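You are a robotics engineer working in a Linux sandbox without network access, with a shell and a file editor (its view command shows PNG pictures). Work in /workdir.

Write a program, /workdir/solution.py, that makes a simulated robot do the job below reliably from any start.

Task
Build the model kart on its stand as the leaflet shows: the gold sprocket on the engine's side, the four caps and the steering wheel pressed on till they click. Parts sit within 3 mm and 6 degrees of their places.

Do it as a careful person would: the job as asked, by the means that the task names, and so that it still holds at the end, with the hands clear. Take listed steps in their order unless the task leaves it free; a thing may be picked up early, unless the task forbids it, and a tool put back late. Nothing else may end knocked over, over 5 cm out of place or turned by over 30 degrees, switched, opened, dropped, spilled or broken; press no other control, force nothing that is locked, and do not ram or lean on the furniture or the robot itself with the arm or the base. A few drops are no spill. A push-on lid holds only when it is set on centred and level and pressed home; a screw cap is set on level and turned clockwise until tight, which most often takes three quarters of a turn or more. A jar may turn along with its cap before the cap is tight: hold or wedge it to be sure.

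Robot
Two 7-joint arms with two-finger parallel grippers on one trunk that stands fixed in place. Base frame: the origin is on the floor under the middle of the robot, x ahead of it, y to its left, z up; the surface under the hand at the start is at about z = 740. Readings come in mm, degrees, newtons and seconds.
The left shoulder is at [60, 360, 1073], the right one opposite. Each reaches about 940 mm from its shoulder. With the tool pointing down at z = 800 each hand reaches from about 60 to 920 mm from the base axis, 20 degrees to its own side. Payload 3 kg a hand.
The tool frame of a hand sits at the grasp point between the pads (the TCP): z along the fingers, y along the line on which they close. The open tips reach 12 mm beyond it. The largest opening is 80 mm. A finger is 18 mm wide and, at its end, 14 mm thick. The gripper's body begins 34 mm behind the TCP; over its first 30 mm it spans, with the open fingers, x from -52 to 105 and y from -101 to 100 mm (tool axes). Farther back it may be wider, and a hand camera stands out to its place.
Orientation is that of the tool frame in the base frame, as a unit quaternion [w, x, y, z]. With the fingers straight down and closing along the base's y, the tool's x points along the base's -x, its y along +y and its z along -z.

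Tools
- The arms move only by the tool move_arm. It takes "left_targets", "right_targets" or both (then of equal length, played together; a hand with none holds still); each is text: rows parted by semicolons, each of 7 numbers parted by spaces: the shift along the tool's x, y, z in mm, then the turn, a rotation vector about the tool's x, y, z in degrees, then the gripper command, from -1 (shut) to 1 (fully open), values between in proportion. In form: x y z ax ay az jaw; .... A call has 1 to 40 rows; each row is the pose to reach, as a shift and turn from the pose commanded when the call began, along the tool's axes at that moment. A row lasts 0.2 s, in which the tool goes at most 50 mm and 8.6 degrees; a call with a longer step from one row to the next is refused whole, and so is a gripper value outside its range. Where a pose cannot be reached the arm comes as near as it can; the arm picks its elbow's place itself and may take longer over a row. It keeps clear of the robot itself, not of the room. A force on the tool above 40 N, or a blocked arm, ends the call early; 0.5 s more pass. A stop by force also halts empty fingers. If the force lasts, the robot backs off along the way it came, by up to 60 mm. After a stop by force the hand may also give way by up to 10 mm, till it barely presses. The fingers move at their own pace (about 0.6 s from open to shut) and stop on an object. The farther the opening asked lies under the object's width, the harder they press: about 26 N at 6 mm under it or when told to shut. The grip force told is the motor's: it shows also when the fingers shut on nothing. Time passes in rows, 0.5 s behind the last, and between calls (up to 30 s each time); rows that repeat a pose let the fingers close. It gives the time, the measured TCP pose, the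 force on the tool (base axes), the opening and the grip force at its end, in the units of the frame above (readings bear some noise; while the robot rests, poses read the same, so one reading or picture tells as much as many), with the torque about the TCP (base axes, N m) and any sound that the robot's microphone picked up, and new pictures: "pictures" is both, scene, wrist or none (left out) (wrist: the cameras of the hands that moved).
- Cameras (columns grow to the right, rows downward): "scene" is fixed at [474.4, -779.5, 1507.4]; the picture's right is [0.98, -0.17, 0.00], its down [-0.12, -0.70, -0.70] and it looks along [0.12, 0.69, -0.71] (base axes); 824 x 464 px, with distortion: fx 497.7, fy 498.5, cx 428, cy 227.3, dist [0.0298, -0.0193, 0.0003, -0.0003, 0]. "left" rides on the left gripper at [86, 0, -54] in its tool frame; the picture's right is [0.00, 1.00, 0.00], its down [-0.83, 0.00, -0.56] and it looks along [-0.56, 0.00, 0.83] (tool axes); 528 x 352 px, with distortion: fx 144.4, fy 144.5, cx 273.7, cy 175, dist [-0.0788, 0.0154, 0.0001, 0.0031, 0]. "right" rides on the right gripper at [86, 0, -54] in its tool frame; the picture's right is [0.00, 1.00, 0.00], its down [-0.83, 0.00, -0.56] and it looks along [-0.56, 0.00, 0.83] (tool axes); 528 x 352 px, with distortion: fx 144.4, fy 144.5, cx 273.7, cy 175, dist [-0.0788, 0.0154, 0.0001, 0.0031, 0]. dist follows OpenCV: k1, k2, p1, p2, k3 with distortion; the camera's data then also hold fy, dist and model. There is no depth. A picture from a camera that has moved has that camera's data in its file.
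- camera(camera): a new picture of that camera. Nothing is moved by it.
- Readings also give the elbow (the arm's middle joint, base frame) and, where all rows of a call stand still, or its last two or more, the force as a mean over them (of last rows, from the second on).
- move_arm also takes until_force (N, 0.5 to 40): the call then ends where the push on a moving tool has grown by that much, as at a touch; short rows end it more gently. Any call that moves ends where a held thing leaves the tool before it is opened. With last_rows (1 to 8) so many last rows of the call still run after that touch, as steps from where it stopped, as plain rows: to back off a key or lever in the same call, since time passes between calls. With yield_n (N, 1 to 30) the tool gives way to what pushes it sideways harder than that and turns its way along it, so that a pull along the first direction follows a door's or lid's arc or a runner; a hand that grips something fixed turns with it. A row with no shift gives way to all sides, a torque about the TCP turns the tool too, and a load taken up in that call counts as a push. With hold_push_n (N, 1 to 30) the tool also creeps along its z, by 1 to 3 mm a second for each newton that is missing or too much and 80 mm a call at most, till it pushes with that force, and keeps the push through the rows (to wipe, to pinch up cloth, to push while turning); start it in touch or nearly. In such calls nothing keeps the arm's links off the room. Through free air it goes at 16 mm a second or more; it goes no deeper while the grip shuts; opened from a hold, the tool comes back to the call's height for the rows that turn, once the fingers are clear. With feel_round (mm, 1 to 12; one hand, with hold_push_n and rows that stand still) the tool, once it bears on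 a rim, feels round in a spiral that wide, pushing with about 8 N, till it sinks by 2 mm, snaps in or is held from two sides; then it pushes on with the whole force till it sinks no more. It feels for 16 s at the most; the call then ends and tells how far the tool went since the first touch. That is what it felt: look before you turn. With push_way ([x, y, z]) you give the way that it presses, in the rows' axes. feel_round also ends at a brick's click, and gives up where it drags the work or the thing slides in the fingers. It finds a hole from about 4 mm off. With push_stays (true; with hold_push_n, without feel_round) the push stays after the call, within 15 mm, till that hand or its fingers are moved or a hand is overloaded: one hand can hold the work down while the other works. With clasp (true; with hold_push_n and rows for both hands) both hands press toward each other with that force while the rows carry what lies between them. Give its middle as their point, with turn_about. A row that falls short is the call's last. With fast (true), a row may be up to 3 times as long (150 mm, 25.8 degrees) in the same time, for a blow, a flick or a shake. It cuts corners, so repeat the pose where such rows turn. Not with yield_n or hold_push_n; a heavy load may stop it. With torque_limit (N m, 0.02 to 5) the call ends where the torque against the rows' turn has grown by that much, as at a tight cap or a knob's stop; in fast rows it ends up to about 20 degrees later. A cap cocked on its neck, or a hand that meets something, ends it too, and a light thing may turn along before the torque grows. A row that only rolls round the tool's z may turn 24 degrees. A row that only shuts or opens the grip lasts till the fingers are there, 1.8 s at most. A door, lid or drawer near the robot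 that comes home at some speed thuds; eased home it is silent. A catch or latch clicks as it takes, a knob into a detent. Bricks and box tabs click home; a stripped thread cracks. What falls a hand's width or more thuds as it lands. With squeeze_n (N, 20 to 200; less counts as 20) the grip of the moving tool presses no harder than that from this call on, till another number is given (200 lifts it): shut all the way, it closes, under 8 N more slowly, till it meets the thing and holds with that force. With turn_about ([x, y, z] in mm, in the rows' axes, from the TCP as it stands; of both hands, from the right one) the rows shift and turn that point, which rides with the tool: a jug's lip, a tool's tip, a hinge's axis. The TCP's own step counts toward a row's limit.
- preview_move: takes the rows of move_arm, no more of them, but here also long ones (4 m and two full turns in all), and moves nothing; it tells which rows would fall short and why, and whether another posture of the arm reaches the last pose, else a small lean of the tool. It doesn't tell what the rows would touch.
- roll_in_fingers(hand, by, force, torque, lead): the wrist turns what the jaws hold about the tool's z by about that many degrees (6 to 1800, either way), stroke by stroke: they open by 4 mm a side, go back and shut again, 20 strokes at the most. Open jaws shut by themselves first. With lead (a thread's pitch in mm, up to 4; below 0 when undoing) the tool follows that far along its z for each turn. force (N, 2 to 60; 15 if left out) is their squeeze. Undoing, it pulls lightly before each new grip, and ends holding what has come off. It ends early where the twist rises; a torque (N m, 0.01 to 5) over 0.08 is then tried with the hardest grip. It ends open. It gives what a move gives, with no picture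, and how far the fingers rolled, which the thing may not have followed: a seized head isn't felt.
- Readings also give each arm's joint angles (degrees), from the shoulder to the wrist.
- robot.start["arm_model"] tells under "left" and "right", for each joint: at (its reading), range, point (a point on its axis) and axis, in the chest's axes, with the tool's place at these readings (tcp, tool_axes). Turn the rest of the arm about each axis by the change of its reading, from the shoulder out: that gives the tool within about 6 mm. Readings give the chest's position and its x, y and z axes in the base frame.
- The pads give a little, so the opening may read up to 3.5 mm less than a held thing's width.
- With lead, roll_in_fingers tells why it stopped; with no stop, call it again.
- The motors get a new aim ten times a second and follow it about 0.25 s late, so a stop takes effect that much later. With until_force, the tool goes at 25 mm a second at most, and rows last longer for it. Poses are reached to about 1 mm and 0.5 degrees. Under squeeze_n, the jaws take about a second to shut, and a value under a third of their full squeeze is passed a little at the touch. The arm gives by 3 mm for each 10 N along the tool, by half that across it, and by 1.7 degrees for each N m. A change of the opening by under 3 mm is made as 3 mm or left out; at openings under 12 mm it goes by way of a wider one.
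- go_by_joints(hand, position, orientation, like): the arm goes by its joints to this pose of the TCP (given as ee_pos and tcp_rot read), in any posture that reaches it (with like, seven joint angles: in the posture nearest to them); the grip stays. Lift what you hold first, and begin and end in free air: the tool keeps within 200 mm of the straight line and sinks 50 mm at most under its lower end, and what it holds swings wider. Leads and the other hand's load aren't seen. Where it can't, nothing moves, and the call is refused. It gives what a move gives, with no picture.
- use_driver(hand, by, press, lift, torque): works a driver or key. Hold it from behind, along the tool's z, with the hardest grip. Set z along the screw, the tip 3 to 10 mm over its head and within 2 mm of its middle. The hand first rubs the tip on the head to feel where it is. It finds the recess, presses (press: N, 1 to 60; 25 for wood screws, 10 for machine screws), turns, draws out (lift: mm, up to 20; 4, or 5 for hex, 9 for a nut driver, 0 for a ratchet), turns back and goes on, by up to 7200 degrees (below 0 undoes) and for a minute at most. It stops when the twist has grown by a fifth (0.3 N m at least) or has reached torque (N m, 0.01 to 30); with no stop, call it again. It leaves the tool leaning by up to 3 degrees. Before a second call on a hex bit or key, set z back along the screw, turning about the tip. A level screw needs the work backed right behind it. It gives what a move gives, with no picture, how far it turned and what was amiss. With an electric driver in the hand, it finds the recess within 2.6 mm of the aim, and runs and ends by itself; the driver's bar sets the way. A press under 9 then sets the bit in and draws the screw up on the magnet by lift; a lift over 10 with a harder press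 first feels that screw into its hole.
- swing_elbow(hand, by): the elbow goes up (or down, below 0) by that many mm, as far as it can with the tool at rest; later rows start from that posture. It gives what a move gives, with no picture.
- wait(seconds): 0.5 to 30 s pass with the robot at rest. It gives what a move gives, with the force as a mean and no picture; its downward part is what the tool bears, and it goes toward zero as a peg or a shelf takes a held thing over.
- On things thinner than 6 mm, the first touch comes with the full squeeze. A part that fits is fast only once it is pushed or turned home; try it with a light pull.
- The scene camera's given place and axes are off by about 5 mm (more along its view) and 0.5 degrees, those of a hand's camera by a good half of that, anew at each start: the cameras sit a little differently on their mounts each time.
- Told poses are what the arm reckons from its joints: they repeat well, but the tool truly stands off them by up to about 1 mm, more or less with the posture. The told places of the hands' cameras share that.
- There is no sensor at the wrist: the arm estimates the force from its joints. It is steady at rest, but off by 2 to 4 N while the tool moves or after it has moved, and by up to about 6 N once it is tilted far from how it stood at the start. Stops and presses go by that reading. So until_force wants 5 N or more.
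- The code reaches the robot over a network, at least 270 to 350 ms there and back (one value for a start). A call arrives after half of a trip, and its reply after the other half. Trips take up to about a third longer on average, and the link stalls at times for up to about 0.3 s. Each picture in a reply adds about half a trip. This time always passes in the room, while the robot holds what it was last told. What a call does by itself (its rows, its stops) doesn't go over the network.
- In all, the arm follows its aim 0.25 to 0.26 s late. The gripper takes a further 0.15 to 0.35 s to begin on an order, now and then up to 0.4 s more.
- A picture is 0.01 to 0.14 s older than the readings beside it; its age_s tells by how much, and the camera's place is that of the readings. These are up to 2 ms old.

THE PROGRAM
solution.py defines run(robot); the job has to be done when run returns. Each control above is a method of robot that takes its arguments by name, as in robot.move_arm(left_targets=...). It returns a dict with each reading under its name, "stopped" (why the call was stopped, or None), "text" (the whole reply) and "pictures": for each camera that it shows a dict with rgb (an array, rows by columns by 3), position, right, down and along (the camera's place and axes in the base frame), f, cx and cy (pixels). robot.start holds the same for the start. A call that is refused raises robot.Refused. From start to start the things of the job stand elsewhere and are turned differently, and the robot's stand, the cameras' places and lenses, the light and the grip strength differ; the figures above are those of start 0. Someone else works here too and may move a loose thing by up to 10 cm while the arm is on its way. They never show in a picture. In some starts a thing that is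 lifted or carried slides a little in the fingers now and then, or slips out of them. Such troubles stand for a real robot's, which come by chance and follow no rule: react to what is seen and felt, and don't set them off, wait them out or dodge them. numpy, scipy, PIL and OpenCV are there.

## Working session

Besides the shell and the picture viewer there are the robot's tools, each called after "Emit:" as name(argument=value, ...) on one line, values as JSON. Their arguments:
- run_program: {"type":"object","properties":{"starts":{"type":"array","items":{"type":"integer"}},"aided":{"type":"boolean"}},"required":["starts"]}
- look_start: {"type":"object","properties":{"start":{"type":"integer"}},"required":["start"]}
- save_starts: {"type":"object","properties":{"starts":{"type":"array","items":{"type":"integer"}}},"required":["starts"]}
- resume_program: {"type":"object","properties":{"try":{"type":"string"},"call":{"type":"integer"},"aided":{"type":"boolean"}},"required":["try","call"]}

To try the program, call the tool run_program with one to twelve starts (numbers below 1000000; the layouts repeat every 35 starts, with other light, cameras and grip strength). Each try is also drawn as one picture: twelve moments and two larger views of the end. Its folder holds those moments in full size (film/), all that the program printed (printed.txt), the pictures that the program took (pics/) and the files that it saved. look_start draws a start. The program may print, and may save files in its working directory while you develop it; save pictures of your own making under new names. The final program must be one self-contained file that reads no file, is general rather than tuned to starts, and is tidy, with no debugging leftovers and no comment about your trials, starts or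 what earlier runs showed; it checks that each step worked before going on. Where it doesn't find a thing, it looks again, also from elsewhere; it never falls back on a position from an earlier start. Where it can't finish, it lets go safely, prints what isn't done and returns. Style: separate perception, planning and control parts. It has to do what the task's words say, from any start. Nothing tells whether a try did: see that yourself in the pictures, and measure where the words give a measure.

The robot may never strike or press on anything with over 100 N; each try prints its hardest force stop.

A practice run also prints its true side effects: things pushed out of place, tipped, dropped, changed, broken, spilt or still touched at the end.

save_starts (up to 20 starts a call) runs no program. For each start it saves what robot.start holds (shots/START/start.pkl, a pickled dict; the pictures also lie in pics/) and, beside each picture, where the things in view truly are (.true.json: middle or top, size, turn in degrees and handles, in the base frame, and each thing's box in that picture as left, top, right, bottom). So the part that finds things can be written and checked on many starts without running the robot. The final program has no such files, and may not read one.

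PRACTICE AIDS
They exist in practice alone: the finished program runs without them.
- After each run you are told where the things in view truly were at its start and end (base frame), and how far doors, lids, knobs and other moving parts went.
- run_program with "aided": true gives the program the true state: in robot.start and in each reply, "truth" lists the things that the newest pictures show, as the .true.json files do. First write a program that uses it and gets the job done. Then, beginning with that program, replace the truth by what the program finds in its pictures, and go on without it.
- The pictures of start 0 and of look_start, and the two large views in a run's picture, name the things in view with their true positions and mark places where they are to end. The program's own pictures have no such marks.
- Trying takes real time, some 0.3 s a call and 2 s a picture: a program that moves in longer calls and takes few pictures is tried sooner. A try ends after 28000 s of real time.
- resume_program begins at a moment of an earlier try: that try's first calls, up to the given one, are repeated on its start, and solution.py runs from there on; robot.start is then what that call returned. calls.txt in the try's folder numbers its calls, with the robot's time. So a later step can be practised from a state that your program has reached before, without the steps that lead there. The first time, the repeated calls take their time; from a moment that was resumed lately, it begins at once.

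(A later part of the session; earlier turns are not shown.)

```bash
cd /workdir && cat src/50_world.py src/30_views.py
```

```text
# ======================================================================================
# Perception: what lies where
# ======================================================================================

SURE_SCORE, GOOD_SCORE = 0.7, 1.05


def find_leaflet(gallery, ground):
    """The pose of the leaflet behind the board, or None."""
    face = [(0.51 * z, y, z) for z in (8, 25, 45) for y in np.linspace(-203, 203, 9)]
    beside = [(-8, y, 0) for y in np.linspace(-200, 200, 9)] + [(0.51 * z, y, z) for z in (8, 25, 45) for y in (-220, 220)]
    signs = np.r_[np.ones(len(face)) / len(face), -np.ones(len(beside)) / len(beside)]
    best = np.array([*ground.pose[:2, 3] + [BOARD_HALF[1] + 70, 0], 0.0])
    for reach, counts in (((70, 360, 12), (15, 37, 7)), ((10, 20, 4), (9, 9, 9))):
        tried = best + list(itertools.product(*map(np.linspace, -np.array(reach), reach, counts)))
        poses = turns_about(np.outer(tried[:, 2], UP), shifts=np.c_[tried[:, :2], np.full(len(tried), ground.table)])
        points = carry(poses, face + beside).reshape(-1, 3)
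        scores = gallery.votes_at(points, gallery.nearest(points, 3), PAPER).reshape(len(poses), -1) @ signs
        best = tried[np.argmax(scores)]
    return poses[np.argmax(scores)] if scores.max() > 0.3 else None


def place_in_hand(kind, in_hand, view):
    """Two sightings of a held part: about where it was gripped, and the best one if it has slid or pivoted since."""
    tool = view.tool
    pose, pad = tool @ in_hand, carry(tool, PAD_MIDDLE * UP)
    across = unit(np.cross(tool[:3, 1], UP))
    axes = np.c_[across, tool[:3, 1], np.cross(across, tool[:3, 1])]
    moves = np.array(list(itertools.product(range(-12, 13, 2), [0], range(-30, 5, 2), range(-18, 19, 6))), float)
    slid = turns_about(np.outer(moves[:, 3], axes[:, 1]), pad, moves[:, :3] @ axes.T) @ pose
    scores = Gallery([view]).likeness(looks_of(kind), slid, np.zeros((len(slid), 1), int)) - 0.003 * np.abs(moves).sum(1)
    found = [sighting_near(kind, Prior(start, (0.6, 0.3, 1.2, 0.7, 3, 0.7), axes), [view], point=carry(inverse(start), pad))
             for start in (pose, shift(z=-4) @ pose, *distinct(kind, slid, scores, 5, 4, 8),
                           *kind.back_to_front(pose, kind.shape.centre))]
    gaps = np.array([gap_between(one.pose, pose, carry(inverse(pose), pad)) for one in found[1:]])
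    far = [one for one, gap in zip(found[1:], gaps) if gap[0] > 3 or gap[1] > 7]
    near = max((one for one in found if one not in far), key=lambda one: one.score + 0.07 * (one is found[0]))
    return near, max([near, *(one for one in far if one.centre[2] < near.centre[2] + 1)], key=lambda one: one.score)


class World:
    """The chassis, the things round it, and the parts that are still loose or already fitted."""

    def __init__(self):
        self.cameras = {}
        self.chassis = self.ground = self.leaflet = None
        self.loose, self.fitted = [], []

    def bodies(self, *without):
        """All that is known to be there, but for some loose parts or the parts at some places."""
        fixed = [(CHASSIS.shape, self.chassis), (HOLDERS, self.ground.pose)]
        fixed += [(LEAFLET.shape, self.leaflet)] if self.leaflet is not None else []
        left_out = set(map(id, without))
        return (fixed + [(kind.shape, self.chassis @ place) for kind, place in self.fitted if id(place) not in left_out]
                + [part.body for part in self.loose if id(part) not in left_out])

    def gallery(self, views, without=None, see_through=False):
        return Gallery(views, [body for body in self.bodies(without) if body[0] not in (HOLDERS, LEAFLET.shape)], see_through)

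    def set_up(self, shots, middle, mounts):
        """Calibrates the cameras and finds the chassis and the leaflet; gives the views, or None."""
        views = {}
        for hand, taken in shots.items():
            self.cameras[hand] = camera = Camera([picture for picture, _ in taken], mounts[hand])
            views[hand] = [View(camera, picture, opening) for picture, opening in taken]
            calibrate(views[hand])
        every = [view for group in views.values() for view in group]
        level = Ground(shift(*middle + DECK_OVER_MAT * UP))
        cells = ground_cells(level, middle[:2], (150, 150), 6)
        found = Search(Gallery(every), level, CHASSIS, upright=True).best(cells)
        if found is None or found.score < SURE_SCORE:
            return None
        for group in views.values():
            calibrate(group, found.pose)
        near = sorted(every, key=lambda view: np.linalg.norm(view.eye - found.centre))[:10]
        self.chassis = Fit(CHASSIS.shape, Prior(found.pose, (2, 2, 2, 1, 1, 1)), near, reaches=(2, 1.5), most=400).pose
        self.ground = Ground(self.chassis)
        self.leaflet = find_leaflet(Gallery(every), self.ground)
        return every

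    def missing(self, kind):
        return sum(other is kind for other, _ in self.open_places()) - sum(part.kind is kind for part in self.loose)

    def take_stock(self, views):
        """Looks all over the table, and then on the kart, for the parts that are not accounted for."""
        gallery = self.gallery(views)
        cells = ground_cells(self.ground, self.ground.pose[:2, 3], (330, 640))
        for kind in SEARCH_ORDER:
            for _ in range(self.missing(kind)):
                found = Search(gallery, self.ground, kind).best(cells)
                if found is not None and found.score > SURE_SCORE:
                    self.loose.append(found)
                    gallery.claim(*found.body)
        for kind in SEARCH_ORDER:
            if self.missing(kind):
                near = sorted(views, key=lambda view: np.linalg.norm(view.eye - self.chassis[:3, 3]))[:10]
                found = self.search_on_top(Sighting(kind, self.chassis, 0), near, 150)
                self.loose += [] if found is None else [found]

    def search(self, part, views, reach):
        """Looks for a loose part round the spot where it was last seen; None if it isn't there."""
        if not views:
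            return None
        centre = part.kind.shape.centre
        flips = turns_about([angle * axis for axis in np.eye(3) for angle in (90, 180, 270)], centre)
        cells = ground_cells(self.ground, part.centre[:2], (reach + 0.5 * part.kind.shape.radius,) * 2, 3.0)
        found = Search(self.gallery(views, part), self.ground, part.kind).best(cells, [part.pose, *(part.pose @ flips)])
        return found if found is not None and found.score > SURE_SCORE else None

    def confirm(self, part, pose, views, last):
        """The part's pose with the help of one more view; None if that shows it no longer there."""
        shape = part.kind.shape
        others = nearby(self.bodies(part), part.centre, shape.radius + 80)
        alone = Fit(shape, Prior(pose, (1, 1, 1, 2, 2, 2)), [last], others)
        flat = abs(pose[2, :3] @ looks_of(part.kind).rests[:, 2, :3].T).max() > 0.9999
        spread = (1, 1, 0.5, 0.2, 0.2, 2) if flat else (1, 1, 1, 2, 2, 2)
        fit = Fit(shape, Prior(pose, spread), [*views, last], others, (2, 1.5), most=300)
        note("confirm", tell(inverse(pose) @ alone.pose), round(alone.agreement, 2), tell(inverse(pose) @ fit.pose), round(fit.agreement, 2), show(Sighting(part.kind, fit.pose, 0)))  #dev
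        return fit.pose if alone.agreement > 0.5 * fit.agreement and gap_between(alone.pose, pose, shape.centre)[0] < 3 else None

    def follow_chassis(self, views, others=()):
        """The chassis as these views show it; if it has moved, so has all that lies on its board."""
        others = [*others, *((kind.shape, self.chassis @ place) for kind, place in self.fitted)]
        fit = Fit(CHASSIS.shape, Prior(self.chassis, (2, 2, 0.8, 0.25, 0.25, 0.6)), views, others, (6, 4, 2.5, 1.5), most=1200)
        note("chassis", tell(inverse(self.chassis) @ fit.pose), round(fit.agreement, 2), round(fit.length))  #dev
        if gap_between(fit.pose, self.chassis)[0] > 2.5 and fit.agreement > 0.4:
            slid = shift(z=self.chassis[2, 3] - fit.pose[2, 3]) @ Ground(fit.pose).pose @ inverse(Ground(self.chassis).pose)
            for part in self.loose:
                if self.ground.beyond_edge(part.centre) < 0:
                    part.pose = slid @ part.pose
            self.chassis = slid @ self.chassis
            self.ground = Ground(self.chassis)
        return fit.pose

    def open_places(self):
        """The kinds and places that are still to be filled, in their order."""
        return [(kind, place) for kind in BUILD_ORDER for place in kind.places
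                if not any(place is taken for _, taken in self.fitted)]

    def search_on_top(self, part, views, reach):
        """Looks for a part that may lie on the kart or on other things."""
        if not views:
            return None
        terrain = Terrain(self.ground, self.bodies(part), part.centre, (reach + 120,) * 2, 2.0, (0,))
        cells = ground_cells(terrain, part.centre[:2], (reach + 0.5 * part.kind.shape.radius,) * 2, 3.0)
        found = Search(self.gallery(views, part, True), terrain, part.kind).best(cells, [part.pose])
        return found if found is not None and found.score > SURE_SCORE else None

    def fallen(self, kind, pose):
        """A guess at how a part lies that fell from a pose."""
        corners = carry(pose, kind.shape.corners)
        return Sighting(kind, shift(z=-self.ground.clearance(corners).min()) @ pose, 0)

    def inspect(self, kind, goal, views, without):
        """How a part sits that was left at its goal: on its pegs, hanging on top of one or both, or back to front."""
        others = nearby(self.bodies(without), goal[:3, 3], kind.shape.radius + 80)
        cocked = turns_about(np.vstack([np.eye(3)[:2], -np.eye(3)[:2]]) * 220 / (kind.shape.radius - 5), goal[:3, 3], 4 * UP)
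        starts = [goal, shift(z=kind.depth) @ goal, *(cocked @ goal if kind.shape.radius > 20 else ()),
                  *kind.back_to_front(goal, np.zeros(3))]
        sightings = [sighting_near(kind, Prior(start, (0.7, 0.7, 2, 4, 4, 3)), views, others, np.zeros(3)) for start in starts]
        found = max(sightings, key=lambda one: one.score + 0.07 * (one is sightings[0]))
        note("inspect", kind.name, len(views), tell(inverse(goal) @ found.pose), round(found.score, 2), found.is_at(goal), show(found))  #dev
        return found

    def ready_places(self):
        """The open places that wait for no other part."""
        waiting = self.open_places()
        return [(kind, place) for kind, place in waiting if not any(other is kind.sits_on for other, _ in waiting)]

    def removable(self):
        """The kinds and places of the fitted parts that nothing holds down."""
        return [(kind, place) for kind, place in self.fitted
                if not kind.clicks and not any(other.sits_on is kind for other, _ in self.fitted)]

    def take_off(self, place, found):
        """Notes that the part which was fitted at a place is loose again."""
        self.fitted = [(kind, taken) for kind, taken in self.fitted if taken is not place]
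        self.loose.append(found)


# ======================================================================================
# Perception: colours and pictures
# ======================================================================================

# Each paint is a mix of clouds: share, middle and spread in (lightness, redness, blueness).
PAINTS = {
    MAT: [(0.1, 4.21, -0.38, -0.21, 0.22, 0.04, 0.03), (0.9, 4.57, -0.43, -0.23, 0.19, 0.03, 0.02)],
    WOOD: [(0.1, 4.30, 0.14, -0.22, 0.36, 0.05, 0.11), (0.9, 4.94, 0.18, -0.27, 0.21, 0.03, 0.03)],
    BLACK: [(0.2, 3.43, -0.15, -0.13, 0.38, 0.10, 0.05), (0.08, 3.3, 0.10, -0.22, 0.28, 0.06, 0.07),
            (0.8, 3.82, 0.03, -0.01, 0.34, 0.04, 0.03)],
    GREY: [(0.3, 4.10, -0.04, -0.06, 0.26, 0.07, 0.04), (0.7, 4.80, 0.02, 0.02, 0.26, 0.03, 0.03)],
    STEEL: [(0.3, 4.14, -0.30, -0.18, 0.26, 0.09, 0.05), (0.2, 4.37, -0.07, -0.01, 0.31, 0.07, 0.12),
            (0.5, 4.85, 0.02, -0.01, 0.32, 0.04, 0.04)],
    WHITE: [(0.3, 4.49, -0.05, -0.10, 0.25, 0.05, 0.04), (0.7, 5.20, 0.06, -0.04, 0.22, 0.05, 0.03)],
    RED: [(0.2, 3.84, 0.94, -0.24, 0.24, 0.19, 0.06), (0.8, 4.38, 1.02, -0.10, 0.22, 0.13, 0.04)],
    ORANGE: [(0.5, 4.39, 0.74, -0.67, 0.31, 0.05, 0.09), (0.5, 4.66, 0.65, -0.48, 0.21, 0.06, 0.07)],
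    YELLOW: [(0.6, 4.36, 0.20, -1.37, 0.33, 0.04, 0.24), (0.4, 4.71, 0.19, -1.04, 0.21, 0.04, 0.15)],
    GOLD: [(0.4, 3.76, 0.10, -1.22, 0.25, 0.16, 0.27), (0.6, 4.44, 0.21, -0.93, 0.31, 0.08, 0.21)],
    BLUE: [(0.7, 4.47, -0.34, 0.52, 0.24, 0.06, 0.04), (0.3, 4.50, -0.22, 0.43, 0.26, 0.06, 0.05)],
    PURPLE: [(0.4, 3.98, 0.17, 0.42, 0.24, 0.07, 0.08), (0.6, 4.16, 0.31, 0.59, 0.20, 0.04, 0.05)],
    GREEN: [(0.4, 3.98, -0.65, -0.56, 0.24, 0.07, 0.05), (0.6, 4.21, -0.47, -0.44, 0.25, 0.07, 0.06)],
    PAPER: [(0.7, 4.95, 0.06, -0.08, 0.25, 0.03, 0.03), (0.3, 4.50, 0.08, -0.07, 0.40, 0.10, 0.06)],
}
MAT_RGB, WOOD_RGB = np.array([70.0, 112.0, 87.0]), np.array([162.0, 134.0, 100.0])
TONE_LOW, TONE_STEP, TONE_BINS = np.array([2.4, -1.0, -1.9]), np.array([0.14, 0.035, 0.035]), (25, 72, 80)
UNSEEN = int(np.prod(TONE_BINS))
CAMERA_IN_TOOL = frame((86, 0, -54)) @ turn(y=-34.2) @ turn(z=90)
LAST_CLEAR_ROW = 272
FLAT_SIZE, FLAT_FOCAL, FLAT_MIDDLE = (880, 450), 200.0, np.array([440.0, 290.0])


def features_of(rgb):
    """Lightness, redness and blueness of white-balanced colours."""
    logs = np.log(rgb + 10)
    return np.stack([logs.mean(-1), logs[..., 0] - logs[..., 1], logs[..., 2] - logs[..., 1]], axis=-1)


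def tones_of(rgb):
    """The number of the bin that each colour falls in."""
    bins = np.clip(np.rint((features_of(rgb) - TONE_LOW) / TONE_STEP), 0, np.array(TONE_BINS) - 1).astype(np.int32)
    return (bins[..., 0] * TONE_BINS[1] + bins[..., 1]) * TONE_BINS[2] + bins[..., 2]


def tone_votes():
    """How much each tone speaks for each paint, pure or blurred into the ground: from -1 to 1; 0 if unseen."""
    features = (TONE_LOW + TONE_STEP * np.indices(TONE_BINS).reshape(3, -1).T).astype(np.float32)
    blurs = [(0.7, 0.0, MAT_RGB)] + [(0.05, part, rgb) for part in (0.12, 0.25, 0.4) for rgb in (MAT_RGB, WOOD_RGB)]
    chances = np.zeros((len(PAINTS), UNSEEN), np.float32)
    for paint, clouds in PAINTS.items():
        for (share, light, red, blue, *spread), (weight, part, ground) in itertools.product(clouds, blurs):
            rgb = np.exp(light - (red + blue) / 3 + np.array([red, 0, blue])) - 10
            middle, spread = features_of((1 - part) * rgb + part * ground), 1.15 * np.array(spread)
            off = ((features - middle.astype(np.float32)) / spread.astype(np.float32)) ** 2 @ np.ones(3, np.float32)
            chances[paint] += share * weight / spread.prod() / (1 + off / 9) ** 6
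    shares = np.array([1.0 if paint in (MAT, WOOD) else 0.03 for paint in PAINTS])
    rest = shares @ chances - shares[:, None] * chances + 0.3
    return np.pad((chances - rest) / (chances + rest), ((0, 0), (0, 1))).astype(np.float32)


VOTES = tone_votes()


def greenish(rgb):
    return (rgb[..., 1] > 1.2 * rgb[..., 0]) & (rgb[..., 1] > 1.1 * rgb[..., 2]) & (rgb[..., 1] > 55)


class Lens:
    """Turns points in a camera's axes into pixels."""

    def __init__(self, picture):
        self.focal = np.array([picture["f"], picture.get("fy", picture["f"])])
        self.middle = np.array([picture["cx"], picture["cy"]])
        self.dist = np.array(picture.get("dist", np.zeros(5)), float)

    def project(self, local):
        """Points behind the camera come out far off the picture."""
        depth = np.maximum(local[..., 2], 1e-2)
        x, y = np.clip(local[..., 0] / depth, -4, 4), np.clip(local[..., 1] / depth, -4, 4)
        k1, k2, p1, p2, k3 = self.dist
        r2 = x * x + y * y
        gain = 1 + r2 * (k1 + r2 * (k2 + r2 * k3))
        bent = np.stack([x * gain + 2 * p1 * x * y + p2 * (r2 + 2 * x * x),
                         y * gain + 2 * p2 * x * y + p1 * (r2 + 2 * y * y)], axis=-1)
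        return bent * self.focal + self.middle


def camera_pose(picture):
    axes = np.c_[picture["right"], picture["down"], picture["along"]]
    return frame(picture["position"], Rotation.from_matrix(axes).as_matrix())


def mount_of(pairs):
    """From pairs of told tool and camera poses: the camera's place on the tool, and the tool's bias against it."""
    tools, cameras = map(np.array, zip(*pairs))
    matrix = np.vstack([*(np.c_[tool[:3, :3], np.eye(3)] for tool in tools), np.c_[np.zeros((3, 3)), 0.3 * np.eye(3)]])
    place, bias = np.split(np.linalg.lstsq(matrix, np.r_[(cameras - tools)[:, :3, 3].ravel(), 0, 0, 0], rcond=None)[0], 2)
    return frame(place, Rotation.from_matrix((inverse(tools) @ cameras)[:, :3, :3]).mean().as_matrix()), bias


class Camera(Lens):
    """A hand camera: its lens, its white balance, and how it sits off its told place."""

    def __init__(self, pictures, in_tool):
        super().__init__(pictures[0])
        self.in_tool = in_tool
        colours = np.array([cv2.blur(picture["rgb"], (3, 3))[:LAST_CLEAR_ROW:3, ::3] for picture in pictures], float)
        self.gain = (MAT_RGB / np.median(colours[greenish(colours)], axis=0)).astype(np.float32)
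        self.last_column = pictures[0]["rgb"].shape[1] - 1
        self.offset = np.zeros(6)
        flat = (np.stack(np.meshgrid(*map(np.arange, FLAT_SIZE)), axis=-1) - FLAT_MIDDLE) / FLAT_FOCAL
        self.sources = self.project(np.dstack([flat, np.ones(flat.shape[:2])])).astype(np.float32)

    @property
    def mount(self):
        return frame(self.offset[:3]) @ turn(*self.offset[3:])

    def holds(self, pixels, margin=3):
        return ((pixels[..., 0] > margin) & (pixels[..., 0] < self.last_column - margin)
                & (pixels[..., 1] > margin) & (pixels[..., 1] < LAST_CLEAR_ROW))


def sample(image, pixels):
    """Bilinear samples of an image at a two-dimensional array of pixels."""
    if pixels.size == 0:
        return np.zeros((*pixels.shape[:2], 3), np.float32)
    pixels = pixels.astype(np.float32)
    return cv2.remap(image, pixels[..., 0], pixels[..., 1], cv2.INTER_LINEAR, borderMode=cv2.BORDER_REPLICATE)


class View:
    """One picture of a hand camera, with the place that it was taken from."""

    def __init__(self, camera, picture, opening):
        self.camera, self.told = camera, camera_pose(picture)
        self.tool = self.told @ inverse(camera.in_tool)
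        self.fingers = fingers(self.tool, opening)
        self.image = cv2.GaussianBlur(picture["rgb"].astype(np.float32), (0, 0), 0.6) * camera.gain
        self.remount()

    def remount(self):
        self.pose = self.told @ self.camera.mount
        self.eye = self.pose[:3, 3]
        lens = np.c_[np.diag([FLAT_FOCAL, FLAT_FOCAL, 0])[:, :2], [*FLAT_MIDDLE, 1]]
        self.flat = lens @ inverse(self.pose)[:3]

    def project(self, points):
        return self.camera.project((points - self.eye) @ self.pose[:3, :3])

    def flat_tones(self):
        """The tones of the picture with its distortion taken out, and with the fingers blanked."""
        tones = tones_of(sample(self.image, self.camera.sources))
        tones[~self.camera.holds(self.camera.sources, 1)] = UNSEEN
        tones[[0, -1]] = tones[:, [0, -1]] = UNSEEN
        for shape, pose in self.fingers:
            self.blank(tones, shape, pose, 2.0)
        return tones

    def blank(self, tones, shape, pose, margin, only_its_paints=False):
        """Marks the flat tones that a body covers as unseen."""
        flat = self.flat @ pose
        for number, piece in enumerate(shape.pieces):
            spots = piece.core @ flat[:, :3].T + flat[:, 3]
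            if spots[:, 2].min() < 20:
                spots = shape.edges[shape.edges[:, 13] == number, :3] @ flat[:, :3].T + flat[:, 3]
                spots = spots[spots[:, 2] > 20]
            if len(spots):
                hull = cv2.convexHull(np.rint(spots[:, :2] / spots[:, 2:]).astype(np.int32))
                rim = (piece.rounding + margin) * FLAT_FOCAL / spots[:, 2].mean()
                canvas, mark = (np.zeros(tones.shape, np.uint8), 1) if only_its_paints else (tones, UNSEEN)
                cv2.fillConvexPoly(canvas, hull, mark)
                cv2.polylines(canvas, [hull], True, mark, max(1, round(2 * rim)))
                if only_its_paints:
                    covered = np.flatnonzero(canvas)
                    tones.flat[covered[VOTES[shape.colours[number], tones.flat[covered]] > -0.3]] = UNSEEN


def mat_middle(pictures):
    """Where the green mat lies, roughly, from pictures of any cameras; None if it doesn't show."""
    grid = np.stack(np.meshgrid(np.arange(100.0, 1200, 10), np.arange(-900.0, 900, 10),
                                TABLE_GUESS + MAT_OVER_TABLE), axis=-1)[:, :, 0]
    green = np.zeros(grid.shape[:2], bool)
    for picture in pictures:
        local = carry(inverse(camera_pose(picture)), grid.reshape(-1, 3)).reshape(grid.shape)
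        pixels = Lens(picture).project(local)
        inside = (unit(local)[..., 2] > 0.45) & np.all((pixels > 0) & (pixels < picture["rgb"].shape[1::-1]), axis=-1)
        green |= inside & greenish(sample(cv2.GaussianBlur(picture["rgb"], (0, 0), 1), pixels))
    patches, count = ndimage.label(ndimage.binary_opening(ndimage.binary_closing(green, iterations=2), iterations=2))
    if count == 0:
        return None
    mat = grid[patches == np.argmax(np.bincount(patches.ravel())[1:]) + 1]
    return (mat.min(0) + mat.max(0)) / 2
```

```bash
cd /workdir && cat src/85_scout.py src/68_sights.py && cat devtail.py && cat errs.py && cat build.sh
```

```text
# ======================================================================================
# Control: looking
# ======================================================================================

class Trouble(Exception):
    """The job can't go on."""


class Scout:
    """Takes the cameras to where they are needed and keeps the world up to date."""

    def __init__(self, pilot):
        self.pilot, self.arms, self.world = pilot, pilot.arms, pilot.world

    def view(self, hand):
        return View(self.world.cameras[hand], *self.arms.shoot(hand))

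    def _sweep(self, middle):
        shots = {}
        for hand in HANDS:
            self.arms.asked[hand] = FULL_OPENING
            tools = survey_tools(self.arms.kinematics[hand], hand, middle)
            shots[hand] = [self.arms.shoot(hand) for tool in tools if self.pilot.go(hand, tool)]
        return shots

    def first_survey(self):
        """Finds the chassis, the leaflet and the parts."""
        pictures = list(self.arms.robot.start["pictures"].values())
        for attempt in range(3):
            middle = mat_middle(pictures)
            if middle is not None:
                shots = self._sweep(middle)
                self.arms.align()
                views = self.world.set_up(shots, middle, self.arms.mounts)
                if views is not None:
                    self.world.take_stock(views)
                    return
                pictures = [picture for taken in shots.values() for picture, _ in taken]
            else:
                for hand in HANDS:
                    self.pilot.go(hand, shift(500, (150 + 150 * attempt) * SIDE[hand], 1150) @ DOWN)
                    pictures.append(self.arms.shoot(hand)[0])
        raise Trouble("the chassis wasn't found")

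    def survey(self, offset=(0, 0, 0)):
        """Looks at the whole table anew."""
        shots = self._sweep(self.world.chassis[:3, 3] + offset)
        self.world.loose = []
        self.world.take_stock([View(self.world.cameras[hand], *shot) for hand in HANDS for shot in shots[hand]])

    def look_at(self, point, **wishes):
        """Two close views of a point."""
        hand, tools = close_tools(self.pilot.planner(), point, **wishes)
        if hand is not None:
            self.arms.asked[hand] = FULL_OPENING
            tools.sort(key=lambda tool: gap_between(tool, self.arms.pose(hand))[0])
        return [self.view(hand) for tool in tools if self.pilot.go(hand, tool)]

    def examine(self, part, liked=None):
        """Looks closely at a loose part and notes how it lies; gives the views, or None if it isn't where they look.

        liked: the stop at which it will likely be taken.
        """
        world, views = self.world, []
        for _ in range(2):
            views += self.look_at(part.centre, liked=liked, unlike=part.seen_from, away=70 if part.score else 110)
            part.seen_from = views[-1].tool if views else None
            found = world.search(part, views, 30)
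            if found is None or found.score < GOOD_SCORE:
                rivals = [found, world.search(part, views, 130), world.search_on_top(part, views, 100)]
                found = max(filter(None, rivals), key=lambda rival: rival.score, default=None)
            note("examine", part.kind.name, found and (round(found.score, 2), np.round(part.kind.gap(found.pose, part.pose), 1), show(found)))  #dev
            if found is None or np.linalg.norm(found.centre - part.centre) > 25:
                views = []
            if found is not None:
                as_before = part.score > SURE_SCORE and part.upright
                part.pose, part.score = found.pose, found.score
                if views and as_before and found.score > GOOD_SCORE and found.upright:
                    break
        if found is None:
            world.loose.remove(part)
        return views or None

    def check_kart(self):
        """Looks the kart over; a part that is no longer at its place counts as loose again. Tells whether all are."""
        world, views, count = self.world, [], len(self.world.fitted)
        for ahead in (70, -70):
            views += self.look_at(carry(world.chassis, [ahead, 0, 25]), unlike=views[-1].tool if views else None, away=90)
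        chassis = world.follow_chassis(views) if views else None
        for kind, place in world.removable() if views else ():
            if found := self.doubt(kind, chassis @ place, views, place):
                world.take_off(place, found)
        return len(world.fitted) == count

    def doubt(self, kind, goal, views, entry):
        """How a part lies if neither these views nor closer ones show it at its goal; else None.

        entry: the sighting or place under which the world knows the part.
        """
        found = self.world.inspect(kind, goal, views, entry)
        if not found.is_at(goal) and (views := self.look_at(carry(goal, kind.shape.centre))):
            found = self.world.inspect(kind, goal, views, entry)
        return None if found.is_at(goal) else found


# ======================================================================================
# Planning: where to look from
# ======================================================================================

SURVEY_HEIGHT, FREE_HEIGHT = 940.0, 1020.0


def parking(hand):
    return shift(430, 500 * SIDE[hand], 1050) @ DOWN


def in_free_air(kinematics, tool):
    """The tool pose, brought high over the table and somewhat nearer to the shoulder."""
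    outward = (tool[:3, 3] - kinematics.shoulder) * [1, 1, 0]
    return shift(*unit(outward) * min(0, 600 - np.linalg.norm(outward))) @ shift(z=FREE_HEIGHT - tool[2, 3]) @ tool


def leaning_out(kinematics, point, yaw, lean):
    """The hand pointing down, turned by the yaw and leaning with its tips away from the shoulder."""
    outward = unit((point - kinematics.shoulder) * [1, 1, 0])
    return turn(*lean * np.cross(outward, UP)) @ turn(z=yaw) @ DOWN


def survey_tools(kinematics, hand, middle):
    """Tool poses for pictures of one hand's half of the table, from the near side and from the far side."""
    columns = [y for y in middle[1] + np.linspace(-450, 450, 8) if y * SIDE[hand] > 0]
    tools = []
    for row, (ahead, facing) in enumerate(((-175, 0), (-35, 0), (95, 0), (150, 180))):
        for y in sorted(columns, key=abs, reverse=row % 2 == 0):
            spot = np.array([middle[0] + ahead, y, SURVEY_HEIGHT])
            outward = unit((spot - kinematics.shoulder) * [1, 1, 0])
            ways = np.array(list(itertools.product((0, 45, -45, 90, -90), (0, 15, 30), (-80, -40, 0, 40, 80, 120, 160))))
            tried = np.array([leaning_out(kinematics, spot, facing + yaw, lean) for yaw, lean, _ in ways])
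            tried[:, :3, 3] = spot - np.outer(ways[:, 2], outward) - tried[:, :3, :3] @ CAMERA_IN_TOOL[:3, 3]
            tried[:, 2, 3] = np.maximum(tried[:, 2, 3], SURVEY_HEIGHT - 50)
            costs = np.abs(ways) @ [1 / 90, 1 / 30, 1 / 60] + 2 * kinematics.solve(tried)[1]
            if np.isfinite(costs).any():
                tools.append(tried[np.argmin(costs)])
    return tools


def close_tools(planner, point, liked=None, unlike=None, away=70.0):
    """A hand and two poses from which it sees a point from either side.

    liked: a stop to stay near. unlike: a pose whose side of the point is to be avoided.
    """
    probes, best = hand_probes(FULL_OPENING)[::3], (np.inf, None, [])
    for hand in HANDS:
        ways = np.array(list(itertools.product(range(0, 360, 30), (0, 15, 30))))
        axes = np.array([shift(*point) @ leaning_out(planner.kinematics[hand], point, *way) for way in ways])
        costs = ways[:, 1] / 30 + (liked is not None and liked.hand != hand) * 2.0
        if liked is not None:
            costs += np.linalg.norm(rotvec(axes @ inverse(liked.tool)), axis=1) / 90
        if unlike is not None:
            costs += 2.5 * axes[:, :3, 0] @ unlike[:3, 0]
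        pairs = []
        for side in (-1, 1):
            tools = axes @ shift(-35, side * 0.85 * away, -away)
            lifts = np.array([max(0, planner.room.lift(carry(tool, probes))) for tool in tools])
            tools[:, 2, 3] += lifts
            costs = costs + lifts / 60 + planner.effort(hand, tools)
            pairs.append(tools)
        if costs.min() < best[0]:
            best = (costs.min(), hand, [tools[np.argmin(costs)] for tools in pairs])
    return best[1:]




# ---- dev tail ----
import os, pickle, time, traceback, resource
_log = {}
def note(*a):
    if 'f' in _log: print(*a, file=_log['f'], flush=True)
def tell(p): return '[%.1f %.1f %.1f | %.1f %.1f %.1f]' % (*p[:3, 3], *rotvec(p))
def show(p):
    s = 'at %.1f %.1f %.1f yaw %.0f tilt %.0f' % (*p.centre, np.degrees(np.arctan2(p.pose[1, 0], p.pose[0, 0])), tilt_of(p.pose))
    T = [t for t in _log.get('truth') or [] if p.kind.name.split()[-1] in t['name'] and np.linalg.norm(p.centre - t['centre']) < 25]
    if T:
        t = min(T, key=lambda t: np.linalg.norm(p.centre - t['centre'])); s += ' TRUE %s %s yaw %s tilt %s' % (t['name'][-5:], np.round(t['centre'] - p.centre, 1), t['yaw'], t['tilt'])
    return s
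class Proxy:
    def __init__(s, robot): s.robot, s.start, s.Refused, s.n = robot, robot.start, robot.Refused, 0
    def __getattr__(s, name):
        def call(**k):
            r = getattr(s.robot, name)(**k); s.n += 1; h = k.get('hand') or k.get('camera') or ('left' if 'left_targets' in k else 'right')
            if r.get('truth'): _log['truth'] = r['truth']
            o = {a: b for a, b in k.items() if 'targets' not in a and a not in ('position', 'orientation', 'like', 'push_way')}
            rows = k.get(h + '_targets', '').count(';') + 1; extra = {a: b for a, b in r.items() if (a not in s.start or a == 'heard') and a != 'pictures' and 'joints allow' not in a and 'mean force' not in a and 'stopped in' not in a and 'stops so' not in a}
            if name != 'camera': note('   #%d t%.0f %s %s %dr %s -> %s F%s w%.1f %s %s' % (s.n, r['time'], name[:4], h[0], rows, o or '', r[h + '_ee_pos'], r[h + '_wrist_force'], r[h + '_grip_width'], (r['stopped'] or '').replace('the force on the tool changed by as much as was asked', 'TOUCH').replace('stopped in ', '')[:70], extra or ''))
            else: note('   #%d pic %s' % (s.n, h[0]))
            return r
        return call
def checkpoint(b):
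    w = b.world; n = b.arms.robot.n
    pickle.dump(dict(n=n, cameras=w.cameras, chassis=w.chassis, ground=w.ground.pose, leaflet=w.leaflet, loose=[(p.kind.name, p.pose, p.score) for p in w.loose], fitted=[(k.name, p) for k, p in w.fitted], kin=b.arms.kinematics, asked=b.arms.asked, out=b.pilot.out) and
        dict(n=n, cameras={h: {a: v for a, v in vars(c).items() if a != 'sources'} for h, c in w.cameras.items()}, chassis=w.chassis, ground=w.ground.pose, leaflet=w.leaflet, loose=[(p.kind.name, p.pose, p.score) for p in w.loose], fitted=[(k.name, p) for k, p in w.fitted], start=_log['start'], biases=b.arms.biases, asked=b.arms.asked, out=b.pilot.out), open('state%d.pkl' % n, 'wb'))
    note('== checkpoint', n, 'fitted', len(w.fitted), 'real %.0f cpu %.0f MB %.0f' % (time.time() - _log['t0'], time.process_time(), resource.getrusage(0).ru_maxrss / 1024))
def restore(w, d):
    K = {k.name: k for k in BUILD_ORDER}
    for h, c in d['cameras'].items():
        cam = w.cameras[h] = Camera.__new__(Camera); vars(cam).update(c)
        flat = (np.stack(np.meshgrid(*map(np.arange, FLAT_SIZE)), axis=-1) - FLAT_MIDDLE) / FLAT_FOCAL; cam.sources = cam.project(np.dstack([flat, np.ones(flat.shape[:2])])).astype(np.float32)
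    w.chassis, w.ground, w.leaflet = d['chassis'], Ground(d['ground']), d['leaflet']; w.loose = [Sighting(K[n], p, s) for n, p, s in d['loose']]
    w.fitted = [(K[n], min(K[n].places, key=lambda q: np.abs(q - p).sum())) for n, p in d['fitted']]
Arms._pose0 = staticmethod(lambda r, h: frame(r[h + '_ee_pos'], Rotation.from_quat(np.roll(r[h + '_tcp_rot'], -1)).as_matrix()))
Slip.__init__ = lambda s: note('SLIP')
_run, _first, _fit = run, Scout.first_survey, Builder.fit
def run(robot):
    _log.update(f=open('log.txt', 'w'), t0=time.time()); P = Proxy(robot); d = None
    if robot.start['time'] > 1:
        d = pickle.load(open(open('/workdir/resume.txt').read().strip(), 'rb')); P.n = d['n']; P.start = {**d['start'], **robot.start}; P.start['pictures'] = {h: dict(position=(m := Arms._pose0(P.start, h) @ d['cameras'][h]['in_tool'])[:3, 3], right=m[:3, 0], down=m[:3, 1], along=m[:3, 2]) for h in HANDS}
    _log['start'] = {k: P.start[k] for k in ('arm_model', 'chest position', 'chest axes')}
    def first(s):
        if d is None:
            _first(s); note('mounts', *(tell(m) for m in s.arms.mounts.values()), *(b.round(2) for b in s.arms.biases.values())); note('survey', tell(s.world.chassis), [(p.kind.name, round(p.score, 2), round(tilt_of(p.pose))) for p in s.world.loose if p.score < 1 or not p.upright], 'missing', [k.name for k in BUILD_ORDER if s.world.missing(k)]); checkpoint(s)
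        else: restore(s.world, d); s.arms.asked, s.pilot.out, s.arms.biases = d['asked'], d['out'], d['biases']; s.arms.mounts = {h: c.in_tool for h, c in s.world.cameras.items()}; s.arms._read(s.arms.reply)
    def fit(s, kind, place):
        if not any(k is kind and p is place for k, p in s.world.fitted):
            if len(s.world.fitted) >= STOP_AT: raise Trouble('dev stop')
            note('=====', kind.name); return _fit(s, kind, place)
    Scout.first_survey, Builder.fit = first, fit
    try: _run(P)
    except Exception: note(traceback.format_exc()); print(traceback.format_exc()[-600:])
    note('END real %.0f cpu %.0f' % (time.time() - _log['t0'], time.process_time()))
import numpy as _np; _np.set_printoptions(legacy='1.25')
import re,glob,sys,numpy as np,pickle
from kart import *
for d in sorted(sum((glob.glob('runs/%s*'%a) for a in sys.argv[1:]),[])):
    E={'l':[],'r':[]}; h=None
    for l in open(d+'/log.txt'):
        m=re.match(r'   #\d+ pic (.)',l)
        if m: h=m[1]
        m=re.match(r'examine (?!axle cap|kingpin).*TRUE.*?\[([-0-9. ]+)\]',l)
        if m: E[h].append(list(map(float,m[1].split())))
    n=min(int(re.findall(r'state(\d+)',f)[0]) for f in glob.glob(d+'/state*.pkl')); D=pickle.load(open(d+'/state%d.pkl'%n,'rb'))
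    print(d[5:].replace('start',''),*('%s mean %s sd %s'%(h,np.median(e,0).round(1),np.std(e,0).round(1)) for h,e in E.items()))
#!/bin/bash
# ./build.sh [stop_at] : kart.py and dev solution.py ; ./build.sh final : clean solution.py
cd /workdir; cat src/*.py devtail.py > kart.py
if [ "$1" = final ]; then cat src/*.py | grep -v '#dev$' > solution.py; else (cat kart.py; echo "STOP_AT = ${1:-99}") > solution.py; fi
```

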